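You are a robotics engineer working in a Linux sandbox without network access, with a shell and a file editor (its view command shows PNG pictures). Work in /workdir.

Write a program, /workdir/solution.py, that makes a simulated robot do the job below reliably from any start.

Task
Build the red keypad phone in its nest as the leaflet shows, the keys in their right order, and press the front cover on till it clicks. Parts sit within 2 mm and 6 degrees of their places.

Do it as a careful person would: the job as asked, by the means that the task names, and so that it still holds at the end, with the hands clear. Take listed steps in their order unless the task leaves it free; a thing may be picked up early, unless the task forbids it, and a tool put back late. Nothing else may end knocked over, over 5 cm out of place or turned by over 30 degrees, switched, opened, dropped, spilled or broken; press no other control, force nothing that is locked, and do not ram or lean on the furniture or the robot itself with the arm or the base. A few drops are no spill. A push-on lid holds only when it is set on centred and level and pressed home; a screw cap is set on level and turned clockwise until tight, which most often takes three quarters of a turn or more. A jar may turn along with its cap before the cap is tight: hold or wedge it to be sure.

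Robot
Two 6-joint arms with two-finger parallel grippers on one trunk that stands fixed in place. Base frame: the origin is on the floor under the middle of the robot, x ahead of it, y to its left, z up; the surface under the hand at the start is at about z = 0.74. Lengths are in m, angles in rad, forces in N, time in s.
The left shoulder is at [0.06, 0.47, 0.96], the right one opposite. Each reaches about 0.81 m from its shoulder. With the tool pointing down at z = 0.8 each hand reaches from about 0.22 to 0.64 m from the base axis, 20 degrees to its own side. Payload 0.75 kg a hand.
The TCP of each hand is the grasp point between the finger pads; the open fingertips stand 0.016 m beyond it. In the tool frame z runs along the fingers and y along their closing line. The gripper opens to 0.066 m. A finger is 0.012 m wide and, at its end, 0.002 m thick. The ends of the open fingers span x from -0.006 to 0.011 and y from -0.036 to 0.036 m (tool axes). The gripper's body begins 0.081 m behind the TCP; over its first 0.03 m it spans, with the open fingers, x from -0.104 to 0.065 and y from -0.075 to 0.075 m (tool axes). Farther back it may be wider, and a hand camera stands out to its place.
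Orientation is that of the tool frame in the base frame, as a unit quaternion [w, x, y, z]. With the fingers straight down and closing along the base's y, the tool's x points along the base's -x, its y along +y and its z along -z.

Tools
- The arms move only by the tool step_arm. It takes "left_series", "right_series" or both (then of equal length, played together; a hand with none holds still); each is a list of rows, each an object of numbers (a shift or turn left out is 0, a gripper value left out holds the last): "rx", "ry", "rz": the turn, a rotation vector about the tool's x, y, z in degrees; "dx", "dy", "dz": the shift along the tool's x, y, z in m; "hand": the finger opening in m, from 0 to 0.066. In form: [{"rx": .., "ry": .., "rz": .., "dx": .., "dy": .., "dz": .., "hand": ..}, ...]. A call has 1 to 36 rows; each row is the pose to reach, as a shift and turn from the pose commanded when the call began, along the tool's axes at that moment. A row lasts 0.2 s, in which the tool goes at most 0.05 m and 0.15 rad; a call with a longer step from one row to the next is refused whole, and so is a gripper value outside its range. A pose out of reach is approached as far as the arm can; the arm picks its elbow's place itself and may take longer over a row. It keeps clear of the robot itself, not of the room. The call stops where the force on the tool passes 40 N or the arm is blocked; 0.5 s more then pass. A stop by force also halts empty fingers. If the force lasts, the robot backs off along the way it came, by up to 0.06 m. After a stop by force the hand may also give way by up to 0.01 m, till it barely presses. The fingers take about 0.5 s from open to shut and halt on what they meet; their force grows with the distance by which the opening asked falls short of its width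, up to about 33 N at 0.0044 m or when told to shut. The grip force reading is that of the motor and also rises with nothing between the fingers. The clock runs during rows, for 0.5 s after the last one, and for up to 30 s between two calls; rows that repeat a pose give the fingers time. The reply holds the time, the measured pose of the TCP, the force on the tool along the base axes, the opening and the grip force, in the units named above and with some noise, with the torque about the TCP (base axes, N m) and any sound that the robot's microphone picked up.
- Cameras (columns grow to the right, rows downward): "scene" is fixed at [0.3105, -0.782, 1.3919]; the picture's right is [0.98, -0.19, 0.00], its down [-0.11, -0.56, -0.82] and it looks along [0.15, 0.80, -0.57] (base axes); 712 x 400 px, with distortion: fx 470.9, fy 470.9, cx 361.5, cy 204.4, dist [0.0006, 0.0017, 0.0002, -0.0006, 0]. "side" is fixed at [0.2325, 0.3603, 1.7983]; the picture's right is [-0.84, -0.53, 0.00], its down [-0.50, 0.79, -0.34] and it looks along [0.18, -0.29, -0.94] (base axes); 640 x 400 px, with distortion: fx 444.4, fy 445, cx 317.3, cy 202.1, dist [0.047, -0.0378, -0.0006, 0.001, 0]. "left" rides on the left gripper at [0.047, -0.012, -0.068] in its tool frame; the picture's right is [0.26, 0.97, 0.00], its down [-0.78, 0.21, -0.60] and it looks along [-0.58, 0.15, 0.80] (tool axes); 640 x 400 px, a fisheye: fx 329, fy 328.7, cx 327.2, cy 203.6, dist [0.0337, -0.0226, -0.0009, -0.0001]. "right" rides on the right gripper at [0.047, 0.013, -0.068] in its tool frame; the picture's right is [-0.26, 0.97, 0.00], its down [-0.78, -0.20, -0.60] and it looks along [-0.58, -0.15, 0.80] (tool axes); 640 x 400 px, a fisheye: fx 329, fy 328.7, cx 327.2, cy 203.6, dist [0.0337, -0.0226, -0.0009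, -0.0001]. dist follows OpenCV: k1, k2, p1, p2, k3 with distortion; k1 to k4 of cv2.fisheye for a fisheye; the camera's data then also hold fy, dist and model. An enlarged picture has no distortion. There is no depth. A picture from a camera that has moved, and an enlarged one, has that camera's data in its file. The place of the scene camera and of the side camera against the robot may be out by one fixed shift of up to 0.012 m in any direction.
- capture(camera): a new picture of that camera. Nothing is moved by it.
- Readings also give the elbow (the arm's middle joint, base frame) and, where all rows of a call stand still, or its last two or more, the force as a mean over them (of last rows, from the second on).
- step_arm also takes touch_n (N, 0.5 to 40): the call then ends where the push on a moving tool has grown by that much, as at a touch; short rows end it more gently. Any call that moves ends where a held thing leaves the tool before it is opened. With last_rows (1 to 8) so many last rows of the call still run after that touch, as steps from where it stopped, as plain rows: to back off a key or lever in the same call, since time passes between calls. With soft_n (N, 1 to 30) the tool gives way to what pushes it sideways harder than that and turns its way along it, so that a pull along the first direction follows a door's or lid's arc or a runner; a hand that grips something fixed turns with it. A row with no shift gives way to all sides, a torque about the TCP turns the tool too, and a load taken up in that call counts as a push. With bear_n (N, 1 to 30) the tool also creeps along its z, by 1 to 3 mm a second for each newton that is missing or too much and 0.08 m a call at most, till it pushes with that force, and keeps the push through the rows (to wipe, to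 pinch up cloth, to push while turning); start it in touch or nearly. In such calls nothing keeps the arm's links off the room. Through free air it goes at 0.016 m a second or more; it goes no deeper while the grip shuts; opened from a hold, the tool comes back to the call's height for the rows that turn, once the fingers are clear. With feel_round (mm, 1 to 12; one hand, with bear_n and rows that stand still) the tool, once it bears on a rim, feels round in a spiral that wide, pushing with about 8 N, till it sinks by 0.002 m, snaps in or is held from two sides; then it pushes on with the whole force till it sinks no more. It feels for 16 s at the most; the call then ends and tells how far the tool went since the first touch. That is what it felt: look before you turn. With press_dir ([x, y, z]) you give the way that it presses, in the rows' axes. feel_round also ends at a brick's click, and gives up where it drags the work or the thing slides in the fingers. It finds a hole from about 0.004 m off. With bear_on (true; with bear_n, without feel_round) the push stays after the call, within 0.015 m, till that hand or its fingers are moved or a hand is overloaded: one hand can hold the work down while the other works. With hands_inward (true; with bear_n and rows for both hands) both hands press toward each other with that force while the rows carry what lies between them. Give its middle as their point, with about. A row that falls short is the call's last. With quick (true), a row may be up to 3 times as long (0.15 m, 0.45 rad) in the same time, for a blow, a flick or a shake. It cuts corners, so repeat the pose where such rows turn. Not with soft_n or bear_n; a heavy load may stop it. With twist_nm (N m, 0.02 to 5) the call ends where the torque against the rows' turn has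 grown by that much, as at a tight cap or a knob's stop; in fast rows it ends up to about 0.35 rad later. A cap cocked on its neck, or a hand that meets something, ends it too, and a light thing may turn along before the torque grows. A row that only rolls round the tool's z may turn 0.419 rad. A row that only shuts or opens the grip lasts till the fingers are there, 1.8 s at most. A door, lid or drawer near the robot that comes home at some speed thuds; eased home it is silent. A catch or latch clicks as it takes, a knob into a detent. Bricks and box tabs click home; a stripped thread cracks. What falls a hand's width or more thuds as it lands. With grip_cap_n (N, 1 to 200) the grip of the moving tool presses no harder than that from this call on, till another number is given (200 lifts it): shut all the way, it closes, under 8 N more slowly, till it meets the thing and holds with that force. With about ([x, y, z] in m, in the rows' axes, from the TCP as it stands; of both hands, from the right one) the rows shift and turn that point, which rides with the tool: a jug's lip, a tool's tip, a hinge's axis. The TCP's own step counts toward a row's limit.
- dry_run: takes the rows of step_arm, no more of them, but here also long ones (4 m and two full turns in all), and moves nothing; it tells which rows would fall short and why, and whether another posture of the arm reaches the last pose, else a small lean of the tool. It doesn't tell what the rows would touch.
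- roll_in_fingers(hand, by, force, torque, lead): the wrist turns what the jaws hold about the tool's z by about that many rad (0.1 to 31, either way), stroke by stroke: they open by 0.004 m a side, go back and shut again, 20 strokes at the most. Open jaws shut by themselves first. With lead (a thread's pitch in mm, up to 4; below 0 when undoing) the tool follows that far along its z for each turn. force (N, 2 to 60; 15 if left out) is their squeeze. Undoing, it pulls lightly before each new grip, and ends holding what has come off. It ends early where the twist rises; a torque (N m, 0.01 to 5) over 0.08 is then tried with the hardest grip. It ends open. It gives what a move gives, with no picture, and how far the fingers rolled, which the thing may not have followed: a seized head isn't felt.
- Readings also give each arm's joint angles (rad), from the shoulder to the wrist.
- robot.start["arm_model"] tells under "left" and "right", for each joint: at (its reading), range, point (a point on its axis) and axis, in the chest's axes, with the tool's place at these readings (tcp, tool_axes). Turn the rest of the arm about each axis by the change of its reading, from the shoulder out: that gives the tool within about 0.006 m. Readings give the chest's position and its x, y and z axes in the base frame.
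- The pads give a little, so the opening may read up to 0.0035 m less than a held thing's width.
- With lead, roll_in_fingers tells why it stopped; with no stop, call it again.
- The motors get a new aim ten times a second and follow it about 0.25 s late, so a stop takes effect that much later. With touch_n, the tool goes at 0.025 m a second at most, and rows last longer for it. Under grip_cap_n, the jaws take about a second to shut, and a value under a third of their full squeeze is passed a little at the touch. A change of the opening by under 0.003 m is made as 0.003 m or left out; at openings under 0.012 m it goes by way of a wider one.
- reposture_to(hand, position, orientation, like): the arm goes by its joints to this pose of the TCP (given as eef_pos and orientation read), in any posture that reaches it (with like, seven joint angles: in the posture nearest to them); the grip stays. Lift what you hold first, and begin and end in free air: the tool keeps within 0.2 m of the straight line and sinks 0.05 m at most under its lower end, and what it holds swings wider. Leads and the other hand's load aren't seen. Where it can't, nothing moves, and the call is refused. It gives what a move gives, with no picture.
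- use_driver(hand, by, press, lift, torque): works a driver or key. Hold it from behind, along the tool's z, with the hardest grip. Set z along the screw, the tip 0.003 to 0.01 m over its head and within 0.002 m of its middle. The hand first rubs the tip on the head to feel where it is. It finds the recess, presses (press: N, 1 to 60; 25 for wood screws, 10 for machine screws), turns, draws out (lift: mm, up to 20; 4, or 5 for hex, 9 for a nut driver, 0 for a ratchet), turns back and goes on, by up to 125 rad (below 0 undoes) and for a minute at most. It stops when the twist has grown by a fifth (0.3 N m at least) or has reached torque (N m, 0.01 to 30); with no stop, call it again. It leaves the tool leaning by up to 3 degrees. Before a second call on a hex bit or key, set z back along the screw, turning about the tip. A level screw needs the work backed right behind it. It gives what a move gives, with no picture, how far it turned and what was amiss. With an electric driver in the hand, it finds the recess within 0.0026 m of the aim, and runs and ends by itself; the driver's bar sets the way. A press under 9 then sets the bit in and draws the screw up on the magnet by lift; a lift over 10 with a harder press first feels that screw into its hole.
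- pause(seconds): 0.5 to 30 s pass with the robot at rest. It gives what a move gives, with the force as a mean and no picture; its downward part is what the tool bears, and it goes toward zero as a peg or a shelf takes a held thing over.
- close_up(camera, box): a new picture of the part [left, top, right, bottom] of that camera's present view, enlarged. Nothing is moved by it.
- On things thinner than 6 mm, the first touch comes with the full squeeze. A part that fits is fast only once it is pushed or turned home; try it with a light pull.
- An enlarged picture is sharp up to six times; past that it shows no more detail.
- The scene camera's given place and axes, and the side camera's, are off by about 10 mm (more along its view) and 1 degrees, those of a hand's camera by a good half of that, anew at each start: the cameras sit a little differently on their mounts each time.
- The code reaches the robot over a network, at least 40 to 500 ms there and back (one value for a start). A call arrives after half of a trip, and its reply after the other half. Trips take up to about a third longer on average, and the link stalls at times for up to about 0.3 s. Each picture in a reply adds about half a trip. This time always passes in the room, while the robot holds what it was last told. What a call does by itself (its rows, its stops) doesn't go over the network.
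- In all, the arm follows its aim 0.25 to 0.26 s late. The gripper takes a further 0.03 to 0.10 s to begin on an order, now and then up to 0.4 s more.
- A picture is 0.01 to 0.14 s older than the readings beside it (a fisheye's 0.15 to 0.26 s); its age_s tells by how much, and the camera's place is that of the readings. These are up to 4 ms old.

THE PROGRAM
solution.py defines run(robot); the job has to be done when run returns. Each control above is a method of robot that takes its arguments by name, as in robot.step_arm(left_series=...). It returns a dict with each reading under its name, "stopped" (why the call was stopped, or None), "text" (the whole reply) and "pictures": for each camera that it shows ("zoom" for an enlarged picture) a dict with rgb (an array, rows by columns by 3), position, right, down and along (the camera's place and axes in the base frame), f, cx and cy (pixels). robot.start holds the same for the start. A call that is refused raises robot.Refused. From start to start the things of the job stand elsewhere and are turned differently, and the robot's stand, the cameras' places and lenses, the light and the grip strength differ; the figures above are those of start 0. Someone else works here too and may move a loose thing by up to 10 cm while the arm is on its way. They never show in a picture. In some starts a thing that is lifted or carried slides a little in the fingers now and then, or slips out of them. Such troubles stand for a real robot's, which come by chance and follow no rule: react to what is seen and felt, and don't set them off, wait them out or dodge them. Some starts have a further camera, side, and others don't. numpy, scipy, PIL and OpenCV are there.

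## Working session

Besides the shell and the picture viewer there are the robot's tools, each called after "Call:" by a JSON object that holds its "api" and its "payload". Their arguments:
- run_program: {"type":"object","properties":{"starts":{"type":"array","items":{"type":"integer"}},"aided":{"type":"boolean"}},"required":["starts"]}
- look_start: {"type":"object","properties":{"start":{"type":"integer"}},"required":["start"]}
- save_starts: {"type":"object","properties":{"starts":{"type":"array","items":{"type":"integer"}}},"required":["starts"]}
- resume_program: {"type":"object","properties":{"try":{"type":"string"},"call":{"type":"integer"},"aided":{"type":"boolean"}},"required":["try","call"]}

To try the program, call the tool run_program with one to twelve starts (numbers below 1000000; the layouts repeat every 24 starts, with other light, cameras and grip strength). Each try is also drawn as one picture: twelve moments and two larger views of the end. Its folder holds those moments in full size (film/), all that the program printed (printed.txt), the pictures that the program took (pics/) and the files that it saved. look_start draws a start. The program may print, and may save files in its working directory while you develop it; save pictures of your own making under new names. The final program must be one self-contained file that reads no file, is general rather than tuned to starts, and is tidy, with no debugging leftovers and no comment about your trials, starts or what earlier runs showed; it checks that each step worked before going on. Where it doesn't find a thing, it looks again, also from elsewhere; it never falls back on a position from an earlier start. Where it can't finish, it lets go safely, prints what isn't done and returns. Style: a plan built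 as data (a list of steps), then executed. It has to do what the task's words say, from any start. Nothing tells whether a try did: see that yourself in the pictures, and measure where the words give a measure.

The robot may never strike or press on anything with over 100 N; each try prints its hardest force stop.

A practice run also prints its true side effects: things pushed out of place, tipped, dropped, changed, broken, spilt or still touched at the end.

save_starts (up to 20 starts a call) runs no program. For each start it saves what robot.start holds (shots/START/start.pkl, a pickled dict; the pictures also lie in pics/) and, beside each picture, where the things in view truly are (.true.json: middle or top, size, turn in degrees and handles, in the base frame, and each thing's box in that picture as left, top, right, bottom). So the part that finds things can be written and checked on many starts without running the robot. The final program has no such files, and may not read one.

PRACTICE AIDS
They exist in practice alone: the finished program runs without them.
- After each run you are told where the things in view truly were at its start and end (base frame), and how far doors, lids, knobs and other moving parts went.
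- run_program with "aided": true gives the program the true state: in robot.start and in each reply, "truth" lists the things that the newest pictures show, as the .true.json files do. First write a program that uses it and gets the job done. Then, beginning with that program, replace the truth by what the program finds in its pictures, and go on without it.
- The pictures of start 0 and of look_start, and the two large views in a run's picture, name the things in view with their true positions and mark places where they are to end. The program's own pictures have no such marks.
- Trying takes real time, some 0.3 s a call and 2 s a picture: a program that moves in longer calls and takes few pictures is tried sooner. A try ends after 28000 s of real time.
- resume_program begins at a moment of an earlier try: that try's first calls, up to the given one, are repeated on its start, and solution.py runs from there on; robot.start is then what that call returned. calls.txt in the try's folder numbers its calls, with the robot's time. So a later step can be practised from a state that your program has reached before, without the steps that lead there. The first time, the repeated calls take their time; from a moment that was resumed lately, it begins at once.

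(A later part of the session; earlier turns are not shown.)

```bash
cd /workdir; cat src/6_planner.py src/8_run.py
```

```text
# ---------------------------------------------------------------- planning grasps

WIDEST_GRASP = 0.057
TIP_WIDTH = 0.01
OVERLAP = 1.2 * MM
PICK_MARGINS = ((5 * MM, 0.0), (3.5 * MM, 0.6), (2.2 * MM, 1.8))
LEANS = np.arange(-45, 46, 5) * DEG
RELEASE = 4.5 * MM
HOVER = 0.03
DRAG = 0.045
STAGING_NEAR = np.array([0.35, 0.02])
STAGING_COST = 5.0
TURNS_LEFT = {"top": 0, "near side": 1, "far side": 1, "foot": 2}
GAZE = unit(TIP - CAMERA_MOUNT["left"][:3, 3] * (1, 0, 1))

# Bars that can be pinched apart from a part's outline, as (middle, size) in mm.
BARS = {"front cover": (((24.9, -24), (6.2, 44)), ((-24.9, -24), (6.2, 44)), ((0, -57), (34, 9.9)))}
# Low walls by which a thin part can be lifted, as (middle, size, room beside them for a fingertip) in mm.
WALLS = {"board": (((0, 11.85), (45.9, 7.6), 1.4), ((0, 52.4), (17.9, 9.9), 3.5),
                   ((19.15, 27), (7.6, 37.9), 3.5), ((-19.15, 27), (7.6, 37.9), 3.5))}
WALL_HEIGHT = 2 * MM
# Parts whose corners are sharp and near enough to each other to be pinched across a diagonal.
CORNERED = ("display",)


@dataclass
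class Grasp:
    """The tool's pose in a part's frame, the part's width between the fingers, and how poor a grasp that is.

    The fingers reach so deep down the part's sides, which are so thick. A grasp that is askew needs
    more room than its width, and may turn the part till it is held squarely. In a grasp with a ledge,
    the fingertips are set down on the part itself, that far from its walls.
    """
    hold: np.ndarray
    width: float
    cost: float = 0.0
    depth: float = 0.0
    thick: float = 0.0
    room: float = 0.0
    square: np.ndarray = None
    ledge: float = 0.0


@dataclass
class Move:
    """A part is taken by this arm with this grasp, and put down in its seat or, for now, on the table."""
    cost: float
    arm: Arm
    grasp: Grasp
    opening: float
    target: np.ndarray
    to_seat: bool


def shallowness(depth):
    return (4 * MM / np.clip(depth, 0.3 * MM, 5 * MM)) ** 2 + 120 * max(1.6 - depth / MM, 0)


def pinches(length, width, thick, leans):
    """Ways to pinch a block across its width, in a frame on the middle of its top: the grasp and the spot pinched.

    A block of no length stands for two opposite corners, which are met by the deepest points of the fingertips.
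    """
    depths = [thick] + ([thick + 2.2 * MM] if thick < 4 * MM else []) + [
        depth for depth in np.array([2.2, 3, 3.7, 4.5, 6]) * MM if depth < thick - 0.4 * MM and length]
    farthest = length / 2 - 8 * MM
    steps = round(farthest / (7 * MM if width < 0.02 else 12 * MM))
    offsets = np.linspace(-farthest, farthest, 2 * steps + 1) if steps > 0 else [0.0]
    for lean, offset, depth in itertools.product(leans, offsets, depths):
        tool = tool_pose((0, 0, 0), 0, lean)
        downhill = np.array([-np.sign(tool[2, 0] + 1e-9), 0, 0])
        touching = min(TIP_WIDTH, depth / (abs(np.sin(lean)) + 1e-9))
        corner, middle = carry(tool, [TIP + downhill * TIP_WIDTH / 2, TIP + downhill * (TIP_WIDTH - touching) / 2])
        if not length and touching < TIP_WIDTH:
            middle = (2 * corner + middle) / 3
        tool[:3, 3] = offset - middle[0], 0, -depth - corner[2]
        cost = shallowness(min(depth, thick + OVERLAP)) + 1.5 * (1 - touching / TIP_WIDTH)
        cost += 3 * abs(offset) / length if length else 3 if depth > thick else 8
        yield Grasp(tool, width, cost, depth, thick), np.array([offset, 0, -depth / 2])


def blocks_of(name, face, with_bars):
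    """What can be pinched when this face is up: a frame on its top with y across it, its length, width and thickness."""
    shape = SHAPES[name]
    to_part = inverse(pose(FACES[face], -FACES[face] @ shape.middle))
    extent = np.abs(FACES[face] @ shape.size)
    blocks = [((0, 0), extent[:2])] + [np.array(bar) * MM for bar in BARS.get(name, ()) if with_bars]
    for (centre, size), yaw in itertools.product(blocks, range(0, 360, 15 if (name, face) == ("motor", "top") else 90)):
        length, width = size[::-1] if yaw % 180 == 90 else size
        if width < WIDEST_GRASP and (size is blocks[0][1] or width < length):
            yield to_part @ pose(about_z(yaw * DEG), [*centre, extent[2] / 2]), length, width, extent[2]
    for x, y in itertools.product((1, -1), repeat=2) if name in CORNERED and extent[2] == shape.size[2] else ():
        frame = pose(about_z(np.arctan2(x * extent[0], y * extent[1])), UP * extent[2] / 2)
        yield to_part @ frame, 0.0, np.hypot(*extent[:2]) - 0.8 * MM, extent[2]


def wall_grasps(name):
    shape = SHAPES[name]
    for (centre, size, ledge), back in itertools.product(WALLS.get(name, ()), (0, np.pi)):
        frame = pose(about_z(back + np.pi / 2 * (size[0] > size[1])), np.array([*centre, 0]) * MM + UP * shape.size[2])
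        lever = abs(frame[:3, 3] @ frame[:3, 0])
        for grasp, _ in pinches(min(size) * MM, max(size) * MM, WALL_HEIGHT, LEANS):
            if grasp.depth == WALL_HEIGHT:
                yield replace(grasp, hold=shifted(frame, UP * WALL_HEIGHT) @ grasp.hold, ledge=ledge * MM,
                              cost=grasp.cost + 30 * lever + 2 / ledge)


@functools.cache
def square_grasps(name, face):
    return [replace(grasp, hold=frame @ grasp.hold) for frame, *block in blocks_of(name, face, False)
            for grasp, _ in pinches(*block, LEANS)] + list(wall_grasps(name))


def askew_grasps(name, face, source):
    """Grasps with the hand rolled and turned against the part: level with the table, or leaning far for reach."""
    for frame, length, width, thick in blocks_of(name, face, True):
        up = (source @ frame)[2, :3]
        pitch, bank = np.arctan2(up[0], up[2]), np.arctan2(-up[1], up[2])
        most = (64 if width < 0.015 else 41) * DEG
        twists = [(roll * DEG, skew * DEG) for roll in range(-24, 25, 8) for skew in (0, 8, 16, 24, 34, 44, 54)
                  for skew in {skew, -skew} if abs(skew * DEG) < most - 10 * DEG]
        for leans, turns in (((-20, 0, 14, 28), [(bank, 0.0)]), ((-50, -42, 25, 34, 41), twists)):
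            pinched = pinches(length, width, thick, np.array(leans) * DEG + pitch)
            for (grasp, spot), (roll, skew) in itertools.product(pinched, turns):
                across, slant = width * np.cos(roll), np.tan(abs(skew))
                room = width / np.cos(skew) - across + 0.025 * slant + thick * np.tan(abs(roll))
                sunk = pose(None, -UP * width / 2 * np.sin(abs(roll)) * (width > 0.012))
                inside = 2 * abs(spot[0]) + width * slant + min(TIP_WIDTH / np.cos(skew), 0.3 * length) <= length
                if inside and across + room < WIDEST_GRASP and abs(roll) + abs(skew) < most:
                    yield Grasp(frame @ turned_about(spot, about_z(skew) @ about_x(roll)) @ sunk @ grasp.hold, across,
                                grasp.cost + 1 + (5 + 150 * width) * np.hypot(roll, skew), grasp.depth, thick, room,
                                frame @ grasp.hold)


def leans_onto(name, face):
    """How a part may lean as it is let go and still come to lie with this face up, as (cost, rotation)."""
    extent, leans = np.abs(FACES[face] @ SHAPES[name].size), [(0.0, np.eye(3))]
    for (axis, about), sign in itertools.product(((1, about_x), (0, about_y)), (1, -1)):
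        slight, tipping = min(15 * DEG, 0.01 / extent[axis]), np.arctan2(extent[axis], extent[2])
        if face == "top" or axis == 1:
            leans.append((2.1, about(sign * slight)))
        if face == "top":
            leans.append((4.2, about(2 * sign * slight)))
        if face == "top" and "foot" in faces_of(name):
            leans += [(cost, about(sign * (tipping - spare * DEG))) for cost, spare in ((9, 22), (12, 12), (16, 6))]
    return leans


class Planner:
    """Chooses how to take one part and where to put it, in the workplace as it is known now."""

    def __init__(self, place, step):
        self.place, self.step, self.name, self.shape = place, step, step.part, SHAPES[step.part]
        self.others = place.loose_things(step.part)
        self.terrains = [place.table.ground(self.others), relief_of(place.phone, place.nest)]
        self.seat = place.seat_of(step.part)
        self.rise = (step.guide + step.gap) * MM + 0.004 * self.shape.radius
        tilts = np.array([-1, -0.55, 0.55, 1]) * 1.1 * MM / self.shape.radius if self.shape.radius < 0.03 else ()
        self.seats = [(0.0, self.seat)] + [
            (2 * abs(tilt) * self.shape.radius / MM, resting(self.shape, self.seat[:3, :3] @ about(tilt), self.seat[:3, 3]))
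            for about in (about_x, about_y) for tilt in tilts]

    def gaps(self, points):
        return np.minimum(*(terrain.gaps(points) for terrain in self.terrains))

    def posture_cost(self, arm, tool):
        joints = arm.solve(tool, 0.02)
        if joints is None or arm.solve(shifted(tool, UP * HOVER)) is None:
            return np.inf
        room = self.gaps(carry(tool, PALM)).min()
        if room < 0.003:
            return np.inf
        return (20 * max(joints[1] - 1.14, 0) + 25 * max(1.1 - joints[2], 0) ** 2 + 3 * max(0.55 - joints[4], 0)
                + 0.3 * abs(joints[3]) + 3 * max(abs(joints[5]) - 2.7, 0) + 120 * max(0.018 - room, 0)
                + 3 * (1 + tool[2, 2]) + 5 * (1 + tool[2, :3] @ GAZE) ** 2)

    def pick_cost(self, arm, grasp, source):
        """What speaks against taking the part so, and how far to open the fingers for it."""
        tool, table = source @ grasp.hold, self.place.table.height
        cost = self.posture_cost(arm, tool) if abs(tool[2, 1]) < 0.6 else np.inf
        if cost == np.inf:
            return np.inf, WIDE_OPEN
        tips, foot = carry(tool, finger_points(grasp.width))[:, 2].min(), carry(source, self.shape.corners)[:, 2].min()
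        if tips < table - 1.5 * MM:
            return np.inf, WIDE_OPEN
        edges = carry(grasp.hold, TIP + np.outer((-0.5, 0.5), (0, grasp.width, 0))) * (1, 1, 0)
        ground = np.clip(carry(source, edges)[:, 2].min(), table, table + 1.5 * MM)
        depth = min(grasp.depth, grasp.thick + OVERLAP)
        cost += shallowness(min(depth, grasp.depth - max(ground - tips, 0))) - shallowness(depth)
        if foot > table + 2.5 * MM and self.shape.radius < 0.02:
            cost += 5 * max(foot + 0.5 * MM - tips, 0) / MM
        cost += 8 * np.clip(-self.terrains[1].gaps(carry(tool, finger_points(grasp.width))).min() / MM - 0.2, 0, 1)
        choices = []
        for margin, extra in [(grasp.ledge, 0.0)] if grasp.ledge else PICK_MARGINS:
            opening = min(round(grasp.width + grasp.room + 2 * margin, 4), WIDE_OPEN)
            points = carry(grasp.hold, finger_points(opening))
            hits = np.clip(-(self.gaps(carry(source, points)) + 0.8 * MM) / (2.5 * MM), 0, 1)
            if grasp.ledge:
                hits *= (np.abs(points[:, :2]) > self.shape.size[:2] / 2 + 2 * MM).any(axis=1)
            choices.append((cost + extra + 6 * hits.max() + 40 * hits.mean(), opening))
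        return min(choices)

    def finger_room(self, grasp, target):
        """The least gap under the fingers as they let the part go in this pose."""
        points = np.vstack([finger_points(grasp.width + extra, margin=0.6) for extra in (0.0, RELEASE)])
        return self.gaps(carry(target @ grasp.hold, points)).min()

    def put_cost(self, arm, grasp, target, good_room, least_room):
        cost = self.posture_cost(arm, target @ grasp.hold)
        room = self.finger_room(grasp, target) if cost < np.inf else 0.0
        return cost + 1.3 * max(good_room - room, 0) / MM if room >= least_room else np.inf

    def seating(self, arm, grasp, slack=0.0):
        """The cost of seating the part with this grasp, and its pose then: level, or a little tilted for reach."""
        best = np.inf, self.seat
        for extra, target in self.seats:
            if extra < best[0] - 2:
                hidden = 8 * (1 + (target @ grasp.hold)[2, :3] @ GAZE) ** 2 + 3 * (grasp.width < 8 * MM)
                cost = self.put_cost(arm, grasp, shifted(target, UP * self.rise), 2 * MM, -1 * MM - slack)
                best = min(best, (extra + hidden + cost, target), key=lambda way: way[0])
        return best

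    def release_over(self, grasp, target):
        """Where the part is let go: clear of its guides, and with the fingers clear of the phone."""
        above = shifted(target, UP * self.rise)
        return shifted(above, UP * max(0.5 * MM - self.finger_room(grasp, above), 0))

    def seatings(self):
        """The moves that seat the part, without the cost of picking it up, the cheapest first."""
        moves = []
        for arm, grasp in itertools.product(self.place.arms.values(), square_grasps(self.name, "top")):
            cost, target = self.seating(arm, grasp)
            if cost < np.inf:
                moves.append(Move(grasp.cost + cost, arm, grasp, WIDE_OPEN, target, True))
        if not moves:
            raise Trouble("no arm reaches the seat of the %s" % self.name)
        return sorted(moves, key=lambda move: move.cost)

    def stagings(self):
        """Poses on the table from which the part can go on, as (cost of the rest, pose), the cheapest first."""
        spots = self.place.table.open_spots(self.shape.radius + 0.025, STAGING_NEAR, self.others)
        options, flush = [], [move for move in self.seatings if move.grasp.depth <= move.grasp.thick]
        onward = [move for arm in self.place.arms.values() for move in [each for each in flush if each.arm is arm][:12]]
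        for spot, yaw, face in itertools.product(spots, np.arange(0, 360, 30) * DEG, faces_of(self.name)):
            if face == "top":
                target = resting(self.shape, about_z(yaw), spot)
                rest = min((move.cost + self.pick_cost(move.arm, move.grasp, target)[0] for move in onward), default=np.inf)
            else:
                rest = self.seatings[0].cost + 25 * TURNS_LEFT[face]
            rest += STAGING_COST + 40 * max(STAGING_NEAR[0] - spot[0], 0)
            options += [(rest + extra, resting(self.shape, about_z(yaw) @ lean @ FACES[face], spot))
                        for extra, lean in leans_onto(self.name, face)]
        return sorted(options, key=lambda option: option[0])

    def via_table(self, picks, best):
        """The best of a given move and those that follow one of these picks by putting the part on the table."""
        picks = sorted(picks, key=lambda pick: pick.cost)[:400]
        for rest, target in self.stagings:
            for pick in picks:
                if pick.cost + rest >= best.cost:
                    break
                if target[2, :3] @ pick.grasp.hold[:3, 2] < -0.35:
                    cost = pick.cost + rest + self.put_cost(pick.arm, pick.grasp, target, 0.0, -6 * MM)
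                    if cost < best.cost:
                        best = Move(cost, pick.arm, pick.grasp, pick.opening, target, False)
        return best

    def best_move(self, source, failed):
        """The best move from where the part lies. Grasps like the (hold, blame) pairs that failed count as worse."""
        source = shifted(source, UP * (self.place.table.height - self.place.table.height_under(self.shape, source)))

        def picked(arm, grasp):
            cost, opening = self.pick_cost(arm, grasp, source)
            for other, blame in failed if cost < np.inf else ():
                unlike = difference(grasp.hold, other) / np.repeat([0.012, 0.4], 3)
                cost += blame * np.exp(-unlike @ unlike)
            return Move(grasp.cost + cost, arm, grasp, opening, None, False)

        best = Move(np.inf, None, None, WIDE_OPEN, None, False)
        for move in self.seatings:
            if move.cost < best.cost:
                pick = picked(move.arm, move.grasp)
                cost = move.cost + pick.cost - move.grasp.cost
                if cost < best.cost:
                    best = Move(cost, move.arm, move.grasp, pick.opening, move.target, True)
        faces = [face for face in faces_of(self.name) if source[2, :3] @ FACES[face][2] > 0.4]
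        arms = [arm for arm in self.place.arms.values() if np.linalg.norm((source[:3, 3] - SHOULDER[arm.side])[:2]) < 0.82]
        for grasps_of, extra in ((square_grasps, 3), (functools.partial(askew_grasps, source=source), 9)):
            if best.cost > self.seatings[0].cost + STAGING_COST + extra:
                picks = (picked(arm, grasp) for face in faces for grasp in grasps_of(self.name, face) for arm in arms)
                best = self.via_table([pick for pick in picks if pick.cost < np.inf], best)
        return best

    def touching(self, spot, leans, depth):
        """How to set the shut fingertips' lower edge on a spot, with reach to spare below it: arm, tool pose, edge."""
        ways = []
        for arm, yaw, lean in itertools.product(self.place.arms.values(), range(0, 360, 15), leans):
            tool = tool_pose((0, 0, 0), yaw * DEG, lean * DEG)
            edge = TIP - (np.sign(tool[2, 0]) * TIP_WIDTH / 2, 0, 0)
            tool[:3, 3] = spot - carry(tool, edge)
            ways.append((self.posture_cost(arm, tool) + self.posture_cost(arm, shifted(tool, -UP * depth)), arm, tool, edge))
        cost, *way = min(ways, key=lambda way: way[0])
        if cost == np.inf:
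            raise Trouble("no hand reaches the %s" % self.name)
        return way

    def dragging(self, source):
        """Where to press on a part that no hand can take, and the freest way to draw it nearer."""
        face = FACES[face_up(source)]
        top, extent = source @ inverse(pose(face, -face @ self.shape.middle)), np.abs(face @ self.shape.size)
        grid = np.array(list(itertools.product(np.linspace(-0.5, 0.5, 7), repeat=2)))
        spots = carry(top, np.column_stack([grid * np.maximum(extent[:2] - 0.012, 0), np.full(len(grid), extent[2] / 2)]))
        underside = carry(top, np.column_stack([grid * extent[:2], np.full(len(grid), -extent[2] / 2)]))
        shoulder = min(SHOULDER.values(), key=lambda shoulder: np.linalg.norm(shoulder - source[:3, 3]))
        inward = unit((shoulder - source[:3, 3]) * (1, 1, 0))

        def hindrance(way):
            return 4 * np.mean([self.gaps(underside + way * share) < -3 * MM for share in (0.6, 1.0)]) - unit(way) @ inward

        return spots[np.argmax(spots @ inward)], min((about_z(angle * DEG) @ inward * DRAG for angle in range(-60, 61, 20)),
                                                     key=hindrance)

    def anywhere(self, arm, grasp):
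        """A pose on the table for the part as it hangs in the fingers now."""
        rotation = (arm.tool @ inverse(grasp.hold))[:3, :3]
        spots = self.place.table.open_spots(self.shape.radius + 0.025, STAGING_NEAR, self.others)
        return min((resting(self.shape, about_z(yaw) @ rotation, spot) for spot in spots for yaw in np.arange(24) * 15 * DEG),
                   key=lambda target: self.posture_cost(arm, target @ grasp.hold))

    def move_as_held(self, arm, grasp, to_seat):
        """Where to put the part, given how it has come to sit in the fingers."""
        cost, target = self.seating(arm, grasp, 0.8 * MM)
        best = Move(cost if to_seat else np.inf, arm, grasp, WIDE_OPEN, target, True)
        if best.cost == np.inf:
            best = self.via_table([Move(0.0, arm, grasp, WIDE_OPEN, None, False)], best)
        if best.cost == np.inf:
            raise Trouble("the %s cannot be put down as it is held" % self.name)
        return best


# ---------------------------------------------------------------- pressing

PRESS_FORCES = range(8, 49, 4)


def press_at(place, step, point):
    """Press one point of a seated part harder and harder till it clicks."""
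    shape, seat = SHAPES[step.part], place.seat_of(step.part)
    spot = carry(seat, np.append(np.array(point) * MM, shape.size[2]))
    arm, tool, edge = Planner(place, SEATS[step.part]).touching(spot, range(15, 41, 5), 0.05)
    place.use(arm.side).go(arm.solve(shifted(tool, UP * HOVER)), WIDE_OPEN)
    picture = arm.photo(spot, shape.radius)
    seen = fit(picture, shape, Estimate(seat, PHONE_DOUBT), [(place.phone, place.nest)])
    if conviction(picture, step.part, seen) <= 0:
        return
    arm.grip(0.0)
    clicks = arm.clicks
    arm.land(seen.pose @ inverse(seat) @ tool, edge[None], 0.8 * MM)
    touching = arm.joints
    with contextlib.suppress(Stopped):
        for force in PRESS_FORCES:
            arm.push(touching, edge, force)
            if arm.clicks > clicks:
                break
    arm.push(touching, edge, 0.0)
    arm.swing(edge, 8 * MM)
    arm.slide(shifted(arm.tool, UP * HOVER))


def press_home(place, step):
    """Press at one point after another till the part has clicked; if it will not, set it on anew."""
    for point in step.points:
        press_at(place, step, point)
        if any(arm.clicks for arm in place.arms.values()):
            place.pressed.append(step.part)
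            return
    place.unseat(step.part)
    Handling(place, SEATS[step.part]).move(place.locate(step.part))


# ---------------------------------------------------------------- the job

MOST_TROUBLES = 8


def is_done(place, step):
    return step.part in (place.seated if isinstance(step, Seat) else place.pressed)


def carry_out(place, step):
    if isinstance(step, Seat):
        Handling(place, step).advance()
    else:
        press_home(place, step)


def work(place):
    """Always go on with the first step that is not done: a part that has left its seat comes up again."""
    troubles = 0
    while step := next((step for step in PLAN if not is_done(place, step)), None):
        try:
            carry_out(place, step)
        except Trouble:
            troubles += 1
            if troubles > MOST_TROUBLES:
                raise


def run(robot):
    place = Workplace(robot)
    try:
        for side in place.arms:
            place.calibrate(side)
        place.survey()
        work(place)
    except Exception as trouble:
        undone = ["%s the %s" % (type(step).__name__.lower(), step.part) for step in PLAN if not is_done(place, step)]
        print("Stopped: %s. Not done: %s." % (trouble, ", ".join(undone)))
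    for arm in place.arms.values():
        with contextlib.suppress(Trouble):
            arm.park()
```

```bash
cd /workdir; for s in 2 9 13 17 7; do echo "== $s"; grep -E '=====|DRAG|inspect|RESULT|Traceback' runs/036_start$s/log.txt | cut -c1-170 | head -30; done
```

```text
== 2
  36   58.6 ===== 0 display (
  51   75.4  inspect display True pic 15 [635.9 -81.9 748.3|y-91.6 t25.2] 0.70  cpu 0.6 T[627 -70 740|y-91 t25]
  51   75.4  DRAG [624.5 -93.6 757.8] [-37.3 -25.2   0. ]
  64  103.2  inspect display True pic 17 [628.1 -82.1 748.0|y-96.5 t31.2] 0.65  cpu 0.7 T[618 -71 740|y-96 t31]
  64  103.2  DRAG [615.3 -95.8 745.2] [-37.2 -25.4   0. ]
  78  133.3  inspect display True pic 19 [628.6 -82.3 747.9|y-97.6 t31.3] 0.64  cpu 0.7 T[619 -71 740|y-97 t31]
  78  133.3 ===== 0 call row (
  94  157.5  inspect call row True pic 24 [708.6 -161.5 739.0|y-90.1 t1.2] 0.80  cpu 0.9 T[701 -149 740|y-89 t0]
  94  157.5  DRAG [ 708.7 -176.   745.1] [-31.6 -32.1   0. ]
 106  186.2  inspect call row True pic 26 [709.5 -161.1 738.7|y-91.1 t1.3] 0.80  cpu 1.7 T[702 -149 740|y-90 t0]
 106  186.2 ===== 0 front cover (
 121  209.2  inspect front cover True pic 31 [637.0 -312.1 738.3|y165.0 t0.6] 0.65  cpu 0.8 T[632 -300 740|y166 t0]
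 121  209.2  DRAG [ 601.3 -360.5  746.3] [-43.4 -11.9   0. ]
 134  236.2  inspect front cover False pic 33 [611.0 -319.2 738.3|y165.0 t0.6] 0.65  cpu 0.5 T[553 -292 740|y1 t177]
== 9
  36   57.6 ===== 0 display (
  51   74.1  inspect display True pic 15 [657.5 -78.1 750.9|y-111.6 t24.8] 0.71  cpu 0.7 T[658 -75 740|y-111 t25]
  51   74.1  DRAG [644.  -89.  758.6] [-13.  -43.1   0. ]
  66  103.5  inspect display True pic 17 [654.0 -80.6 755.5|y-105.3 t26.1] 0.68  cpu 0.7 T[654 -78 740|y-105 t26]
  66  103.5  DRAG [639.9 -93.2 754.2] [-37.6 -24.7   0. ]
  78  123.3  inspect display True pic 19 [654.3 -80.7 755.2|y-104.1 t26.3] 0.68  cpu 0.7 T[654 -78 740|y-104 t26]
  78  123.3 ===== 0 row 456 (
  93  143.7  inspect row 456 True pic 24 [679.8 -198.6 750.6|y-97.2 t179.8] 0.78  cpu 14.7 T[680 -195 740|y-97 t180]
  93  143.7  DRAG [ 678.  -213.   750.6] [-32.6 -31.1   0. ]
 109  181.1  inspect row 456 False pic 26 [660.3 -217.2 750.6|y-97.2 t179.8] 0.78  cpu 3.5 T[680 -194 740|y-101 t180]
 125  209.0  inspect row 456 True pic 31 [679.8 -197.3 750.1|y-101.2 t178.6] 0.89  cpu 13.1 T[680 -194 740|y-101 t180]
 125  209.0 ===== 0 front cover (
 140  238.1  inspect front cover True pic 36 [698.0 -299.1 744.3|y-61.4 t0.0] 0.68  cpu 0.8 T[699 -296 740|y-61 t0]
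 140  238.1  DRAG [ 638.3 -306.6  752.3] [-43.5 -11.6   0. ]
 154  266.5  inspect front cover True pic 38 [692.6 -289.9 744.1|y-53.9 t0.1] 0.63  cpu 0.9 T[694 -287 740|y-53 t0]
== 13
  39   75.1 ===== 0 display (
  54   96.6  inspect display True pic 15 [623.9 -16.9 746.0|y-98.6 t20.4] 0.70  cpu 0.6 T[622 -16 740|y-99 t20]
  54   96.6  DRAG [611.  -28.2 753.9] [-35.1 -28.2   0. ]
  66  125.7  inspect display True pic 17 [620.7 -18.8 745.9|y-100.5 t29.2] 0.74  cpu 0.7 T[618 -19 740|y-101 t29]
  66  125.7  DRAG [606.9 -31.5 743.6] [-35.1 -28.2   0. ]
  79  151.3  inspect display True pic 19 [620.9 -22.2 746.1|y-106.7 t30.0] 0.76  cpu 0.7 T[618 -22 740|y-107 t30]
  79  151.3 ===== 0 row 456 (
  94  172.6  inspect row 456 True pic 24 [681.8 -148.2 738.2|y-84.5 t0.4] 0.76  cpu 1.0 T[680 -147 740|y-85 t0]
  94  172.6  DRAG [ 683.3 -162.7  744.4] [-30.5 -33.1   0. ]
 109  214.1  inspect row 456 True pic 26 [685.6 -148.3 738.2|y-96.0 t1.4] 0.75  cpu 4.0 T[684 -148 740|y-96 t0]
 109  214.1 ===== 0 front cover (
 124  241.7  inspect front cover True pic 31 [644.5 -233.8 737.5|y-79.4 t0.4] 0.69  cpu 0.8 T[642 -233 740|y-80 t0]
 124  241.7  DRAG [ 593.5 -265.7  745.8] [-33.4 -30.1   0. ]
 136  265.1  inspect front cover True pic 33 [648.7 -243.5 737.6|y-89.3 t0.4] 0.66  cpu 0.8 T[647 -243 740|y-90 t0]
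== 17
  37   61.5 ===== 0 display (
  52   79.2  inspect display True pic 15 [639.9 -30.2 751.9|y-95.3 t0.1] 0.79  cpu 0.6 T[641 -40 751|y-96 t0]
  52   79.2  DRAG [627.6 -44.1 755.3] [-35.9 -27.2   0. ]
  64  105.6  inspect display True pic 17 [635.4 -45.1 749.5|y-89.2 t24.9] 0.76  cpu 0.7 T[636 -56 740|y-90 t25]
  64  105.6  DRAG [624.6 -60.3 746.4] [-36.2 -26.7   0. ]
  77  128.2  inspect display True pic 19 [636.1 -45.0 749.8|y-89.9 t24.8] 0.72  cpu 0.7 T[637 -56 740|y-91 t25]
  77  128.2 ===== 0 row *0# (
  92  149.4  inspect row *0# True pic 24 [625.7 -119.5 752.3|y-98.8 t0.5] 0.65  cpu 1.0 T[625 -129 751|y-100 t0]
  92  149.4  DRAG [ 623.6 -133.8  758.7] [-38.3 -23.7   0. ]
 106  182.7  inspect row *0# True pic 26 [604.4 -133.8 750.1|y-88.4 t26.2] 0.65  cpu 2.1 T[604 -145 740|y-89 t26]
 106  182.7 ===== 0 front cover (
 121  209.5  inspect front cover True pic 31 [625.8 -306.3 741.3|y-71.3 t0.5] 0.66  cpu 0.8 T[622 -316 740|y-72 t0]
 121  209.5  DRAG [ 565.7 -303.3  749.6] [-36.3 -26.5   0. ]
 133  230.3  inspect front cover True pic 33 [629.3 -304.4 741.5|y-70.3 t0.3] 0.72  cpu 0.8 T[626 -314 740|y-71 t0]
== 7
  37   72.7 ===== 0 display (
  53  102.5  inspect display True pic 15 [642.5 -109.2 749.6|y-101.5 t0.4] 0.82  cpu 0.7 T[629 -100 751|y-101 t0]
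  53  102.5  DRAG [ 628.7 -121.7  753. ] [-38.3 -23.7   0. ]
  66  135.3  inspect display True pic 17 [632.9 -113.1 746.9|y-86.8 t30.9] 0.65  cpu 0.7 T[618 -104 740|y-86 t31]
  66  135.3  DRAG [ 622.5 -128.7  744.3] [-38.2 -23.8   0. ]
  80  168.1  inspect display True pic 19 [630.8 -112.6 746.4|y-86.4 t28.0] 0.66  cpu 0.7 T[616 -103 740|y-86 t28]
  80  168.1 ===== 0 row 456 (
  95  189.2  inspect row 456 True pic 24 [697.1 -135.5 738.5|y-112.0 t3.0] 0.75  cpu 1.0 T[684 -125 740|y-111 t0]
  95  189.2  DRAG [ 691.8 -149.2  744.4] [-44.6  -6.    0. ]
 108  221.7  inspect row 456 True pic 26 [697.3 -136.0 745.1|y68.2 t176.7] 0.67  cpu 17.4 T[684 -125 740|y-111 t0]
 108  221.7 ===== 0 front cover (
 123  259.0  inspect front cover True pic 31 [744.5 -269.5 737.9|y57.8 t0.2] 0.63  cpu 0.8 T[732 -258 740|y59 t0]
 123  259.0  DRAG [ 685.3 -258.3  745.7] [-43.2 -12.6   0. ]
 139  295.5  inspect front cover True pic 33 [740.5 -278.4 737.8|y48.9 t0.2] 0.72  cpu 0.8 T[729 -267 740|y50 t0]
```

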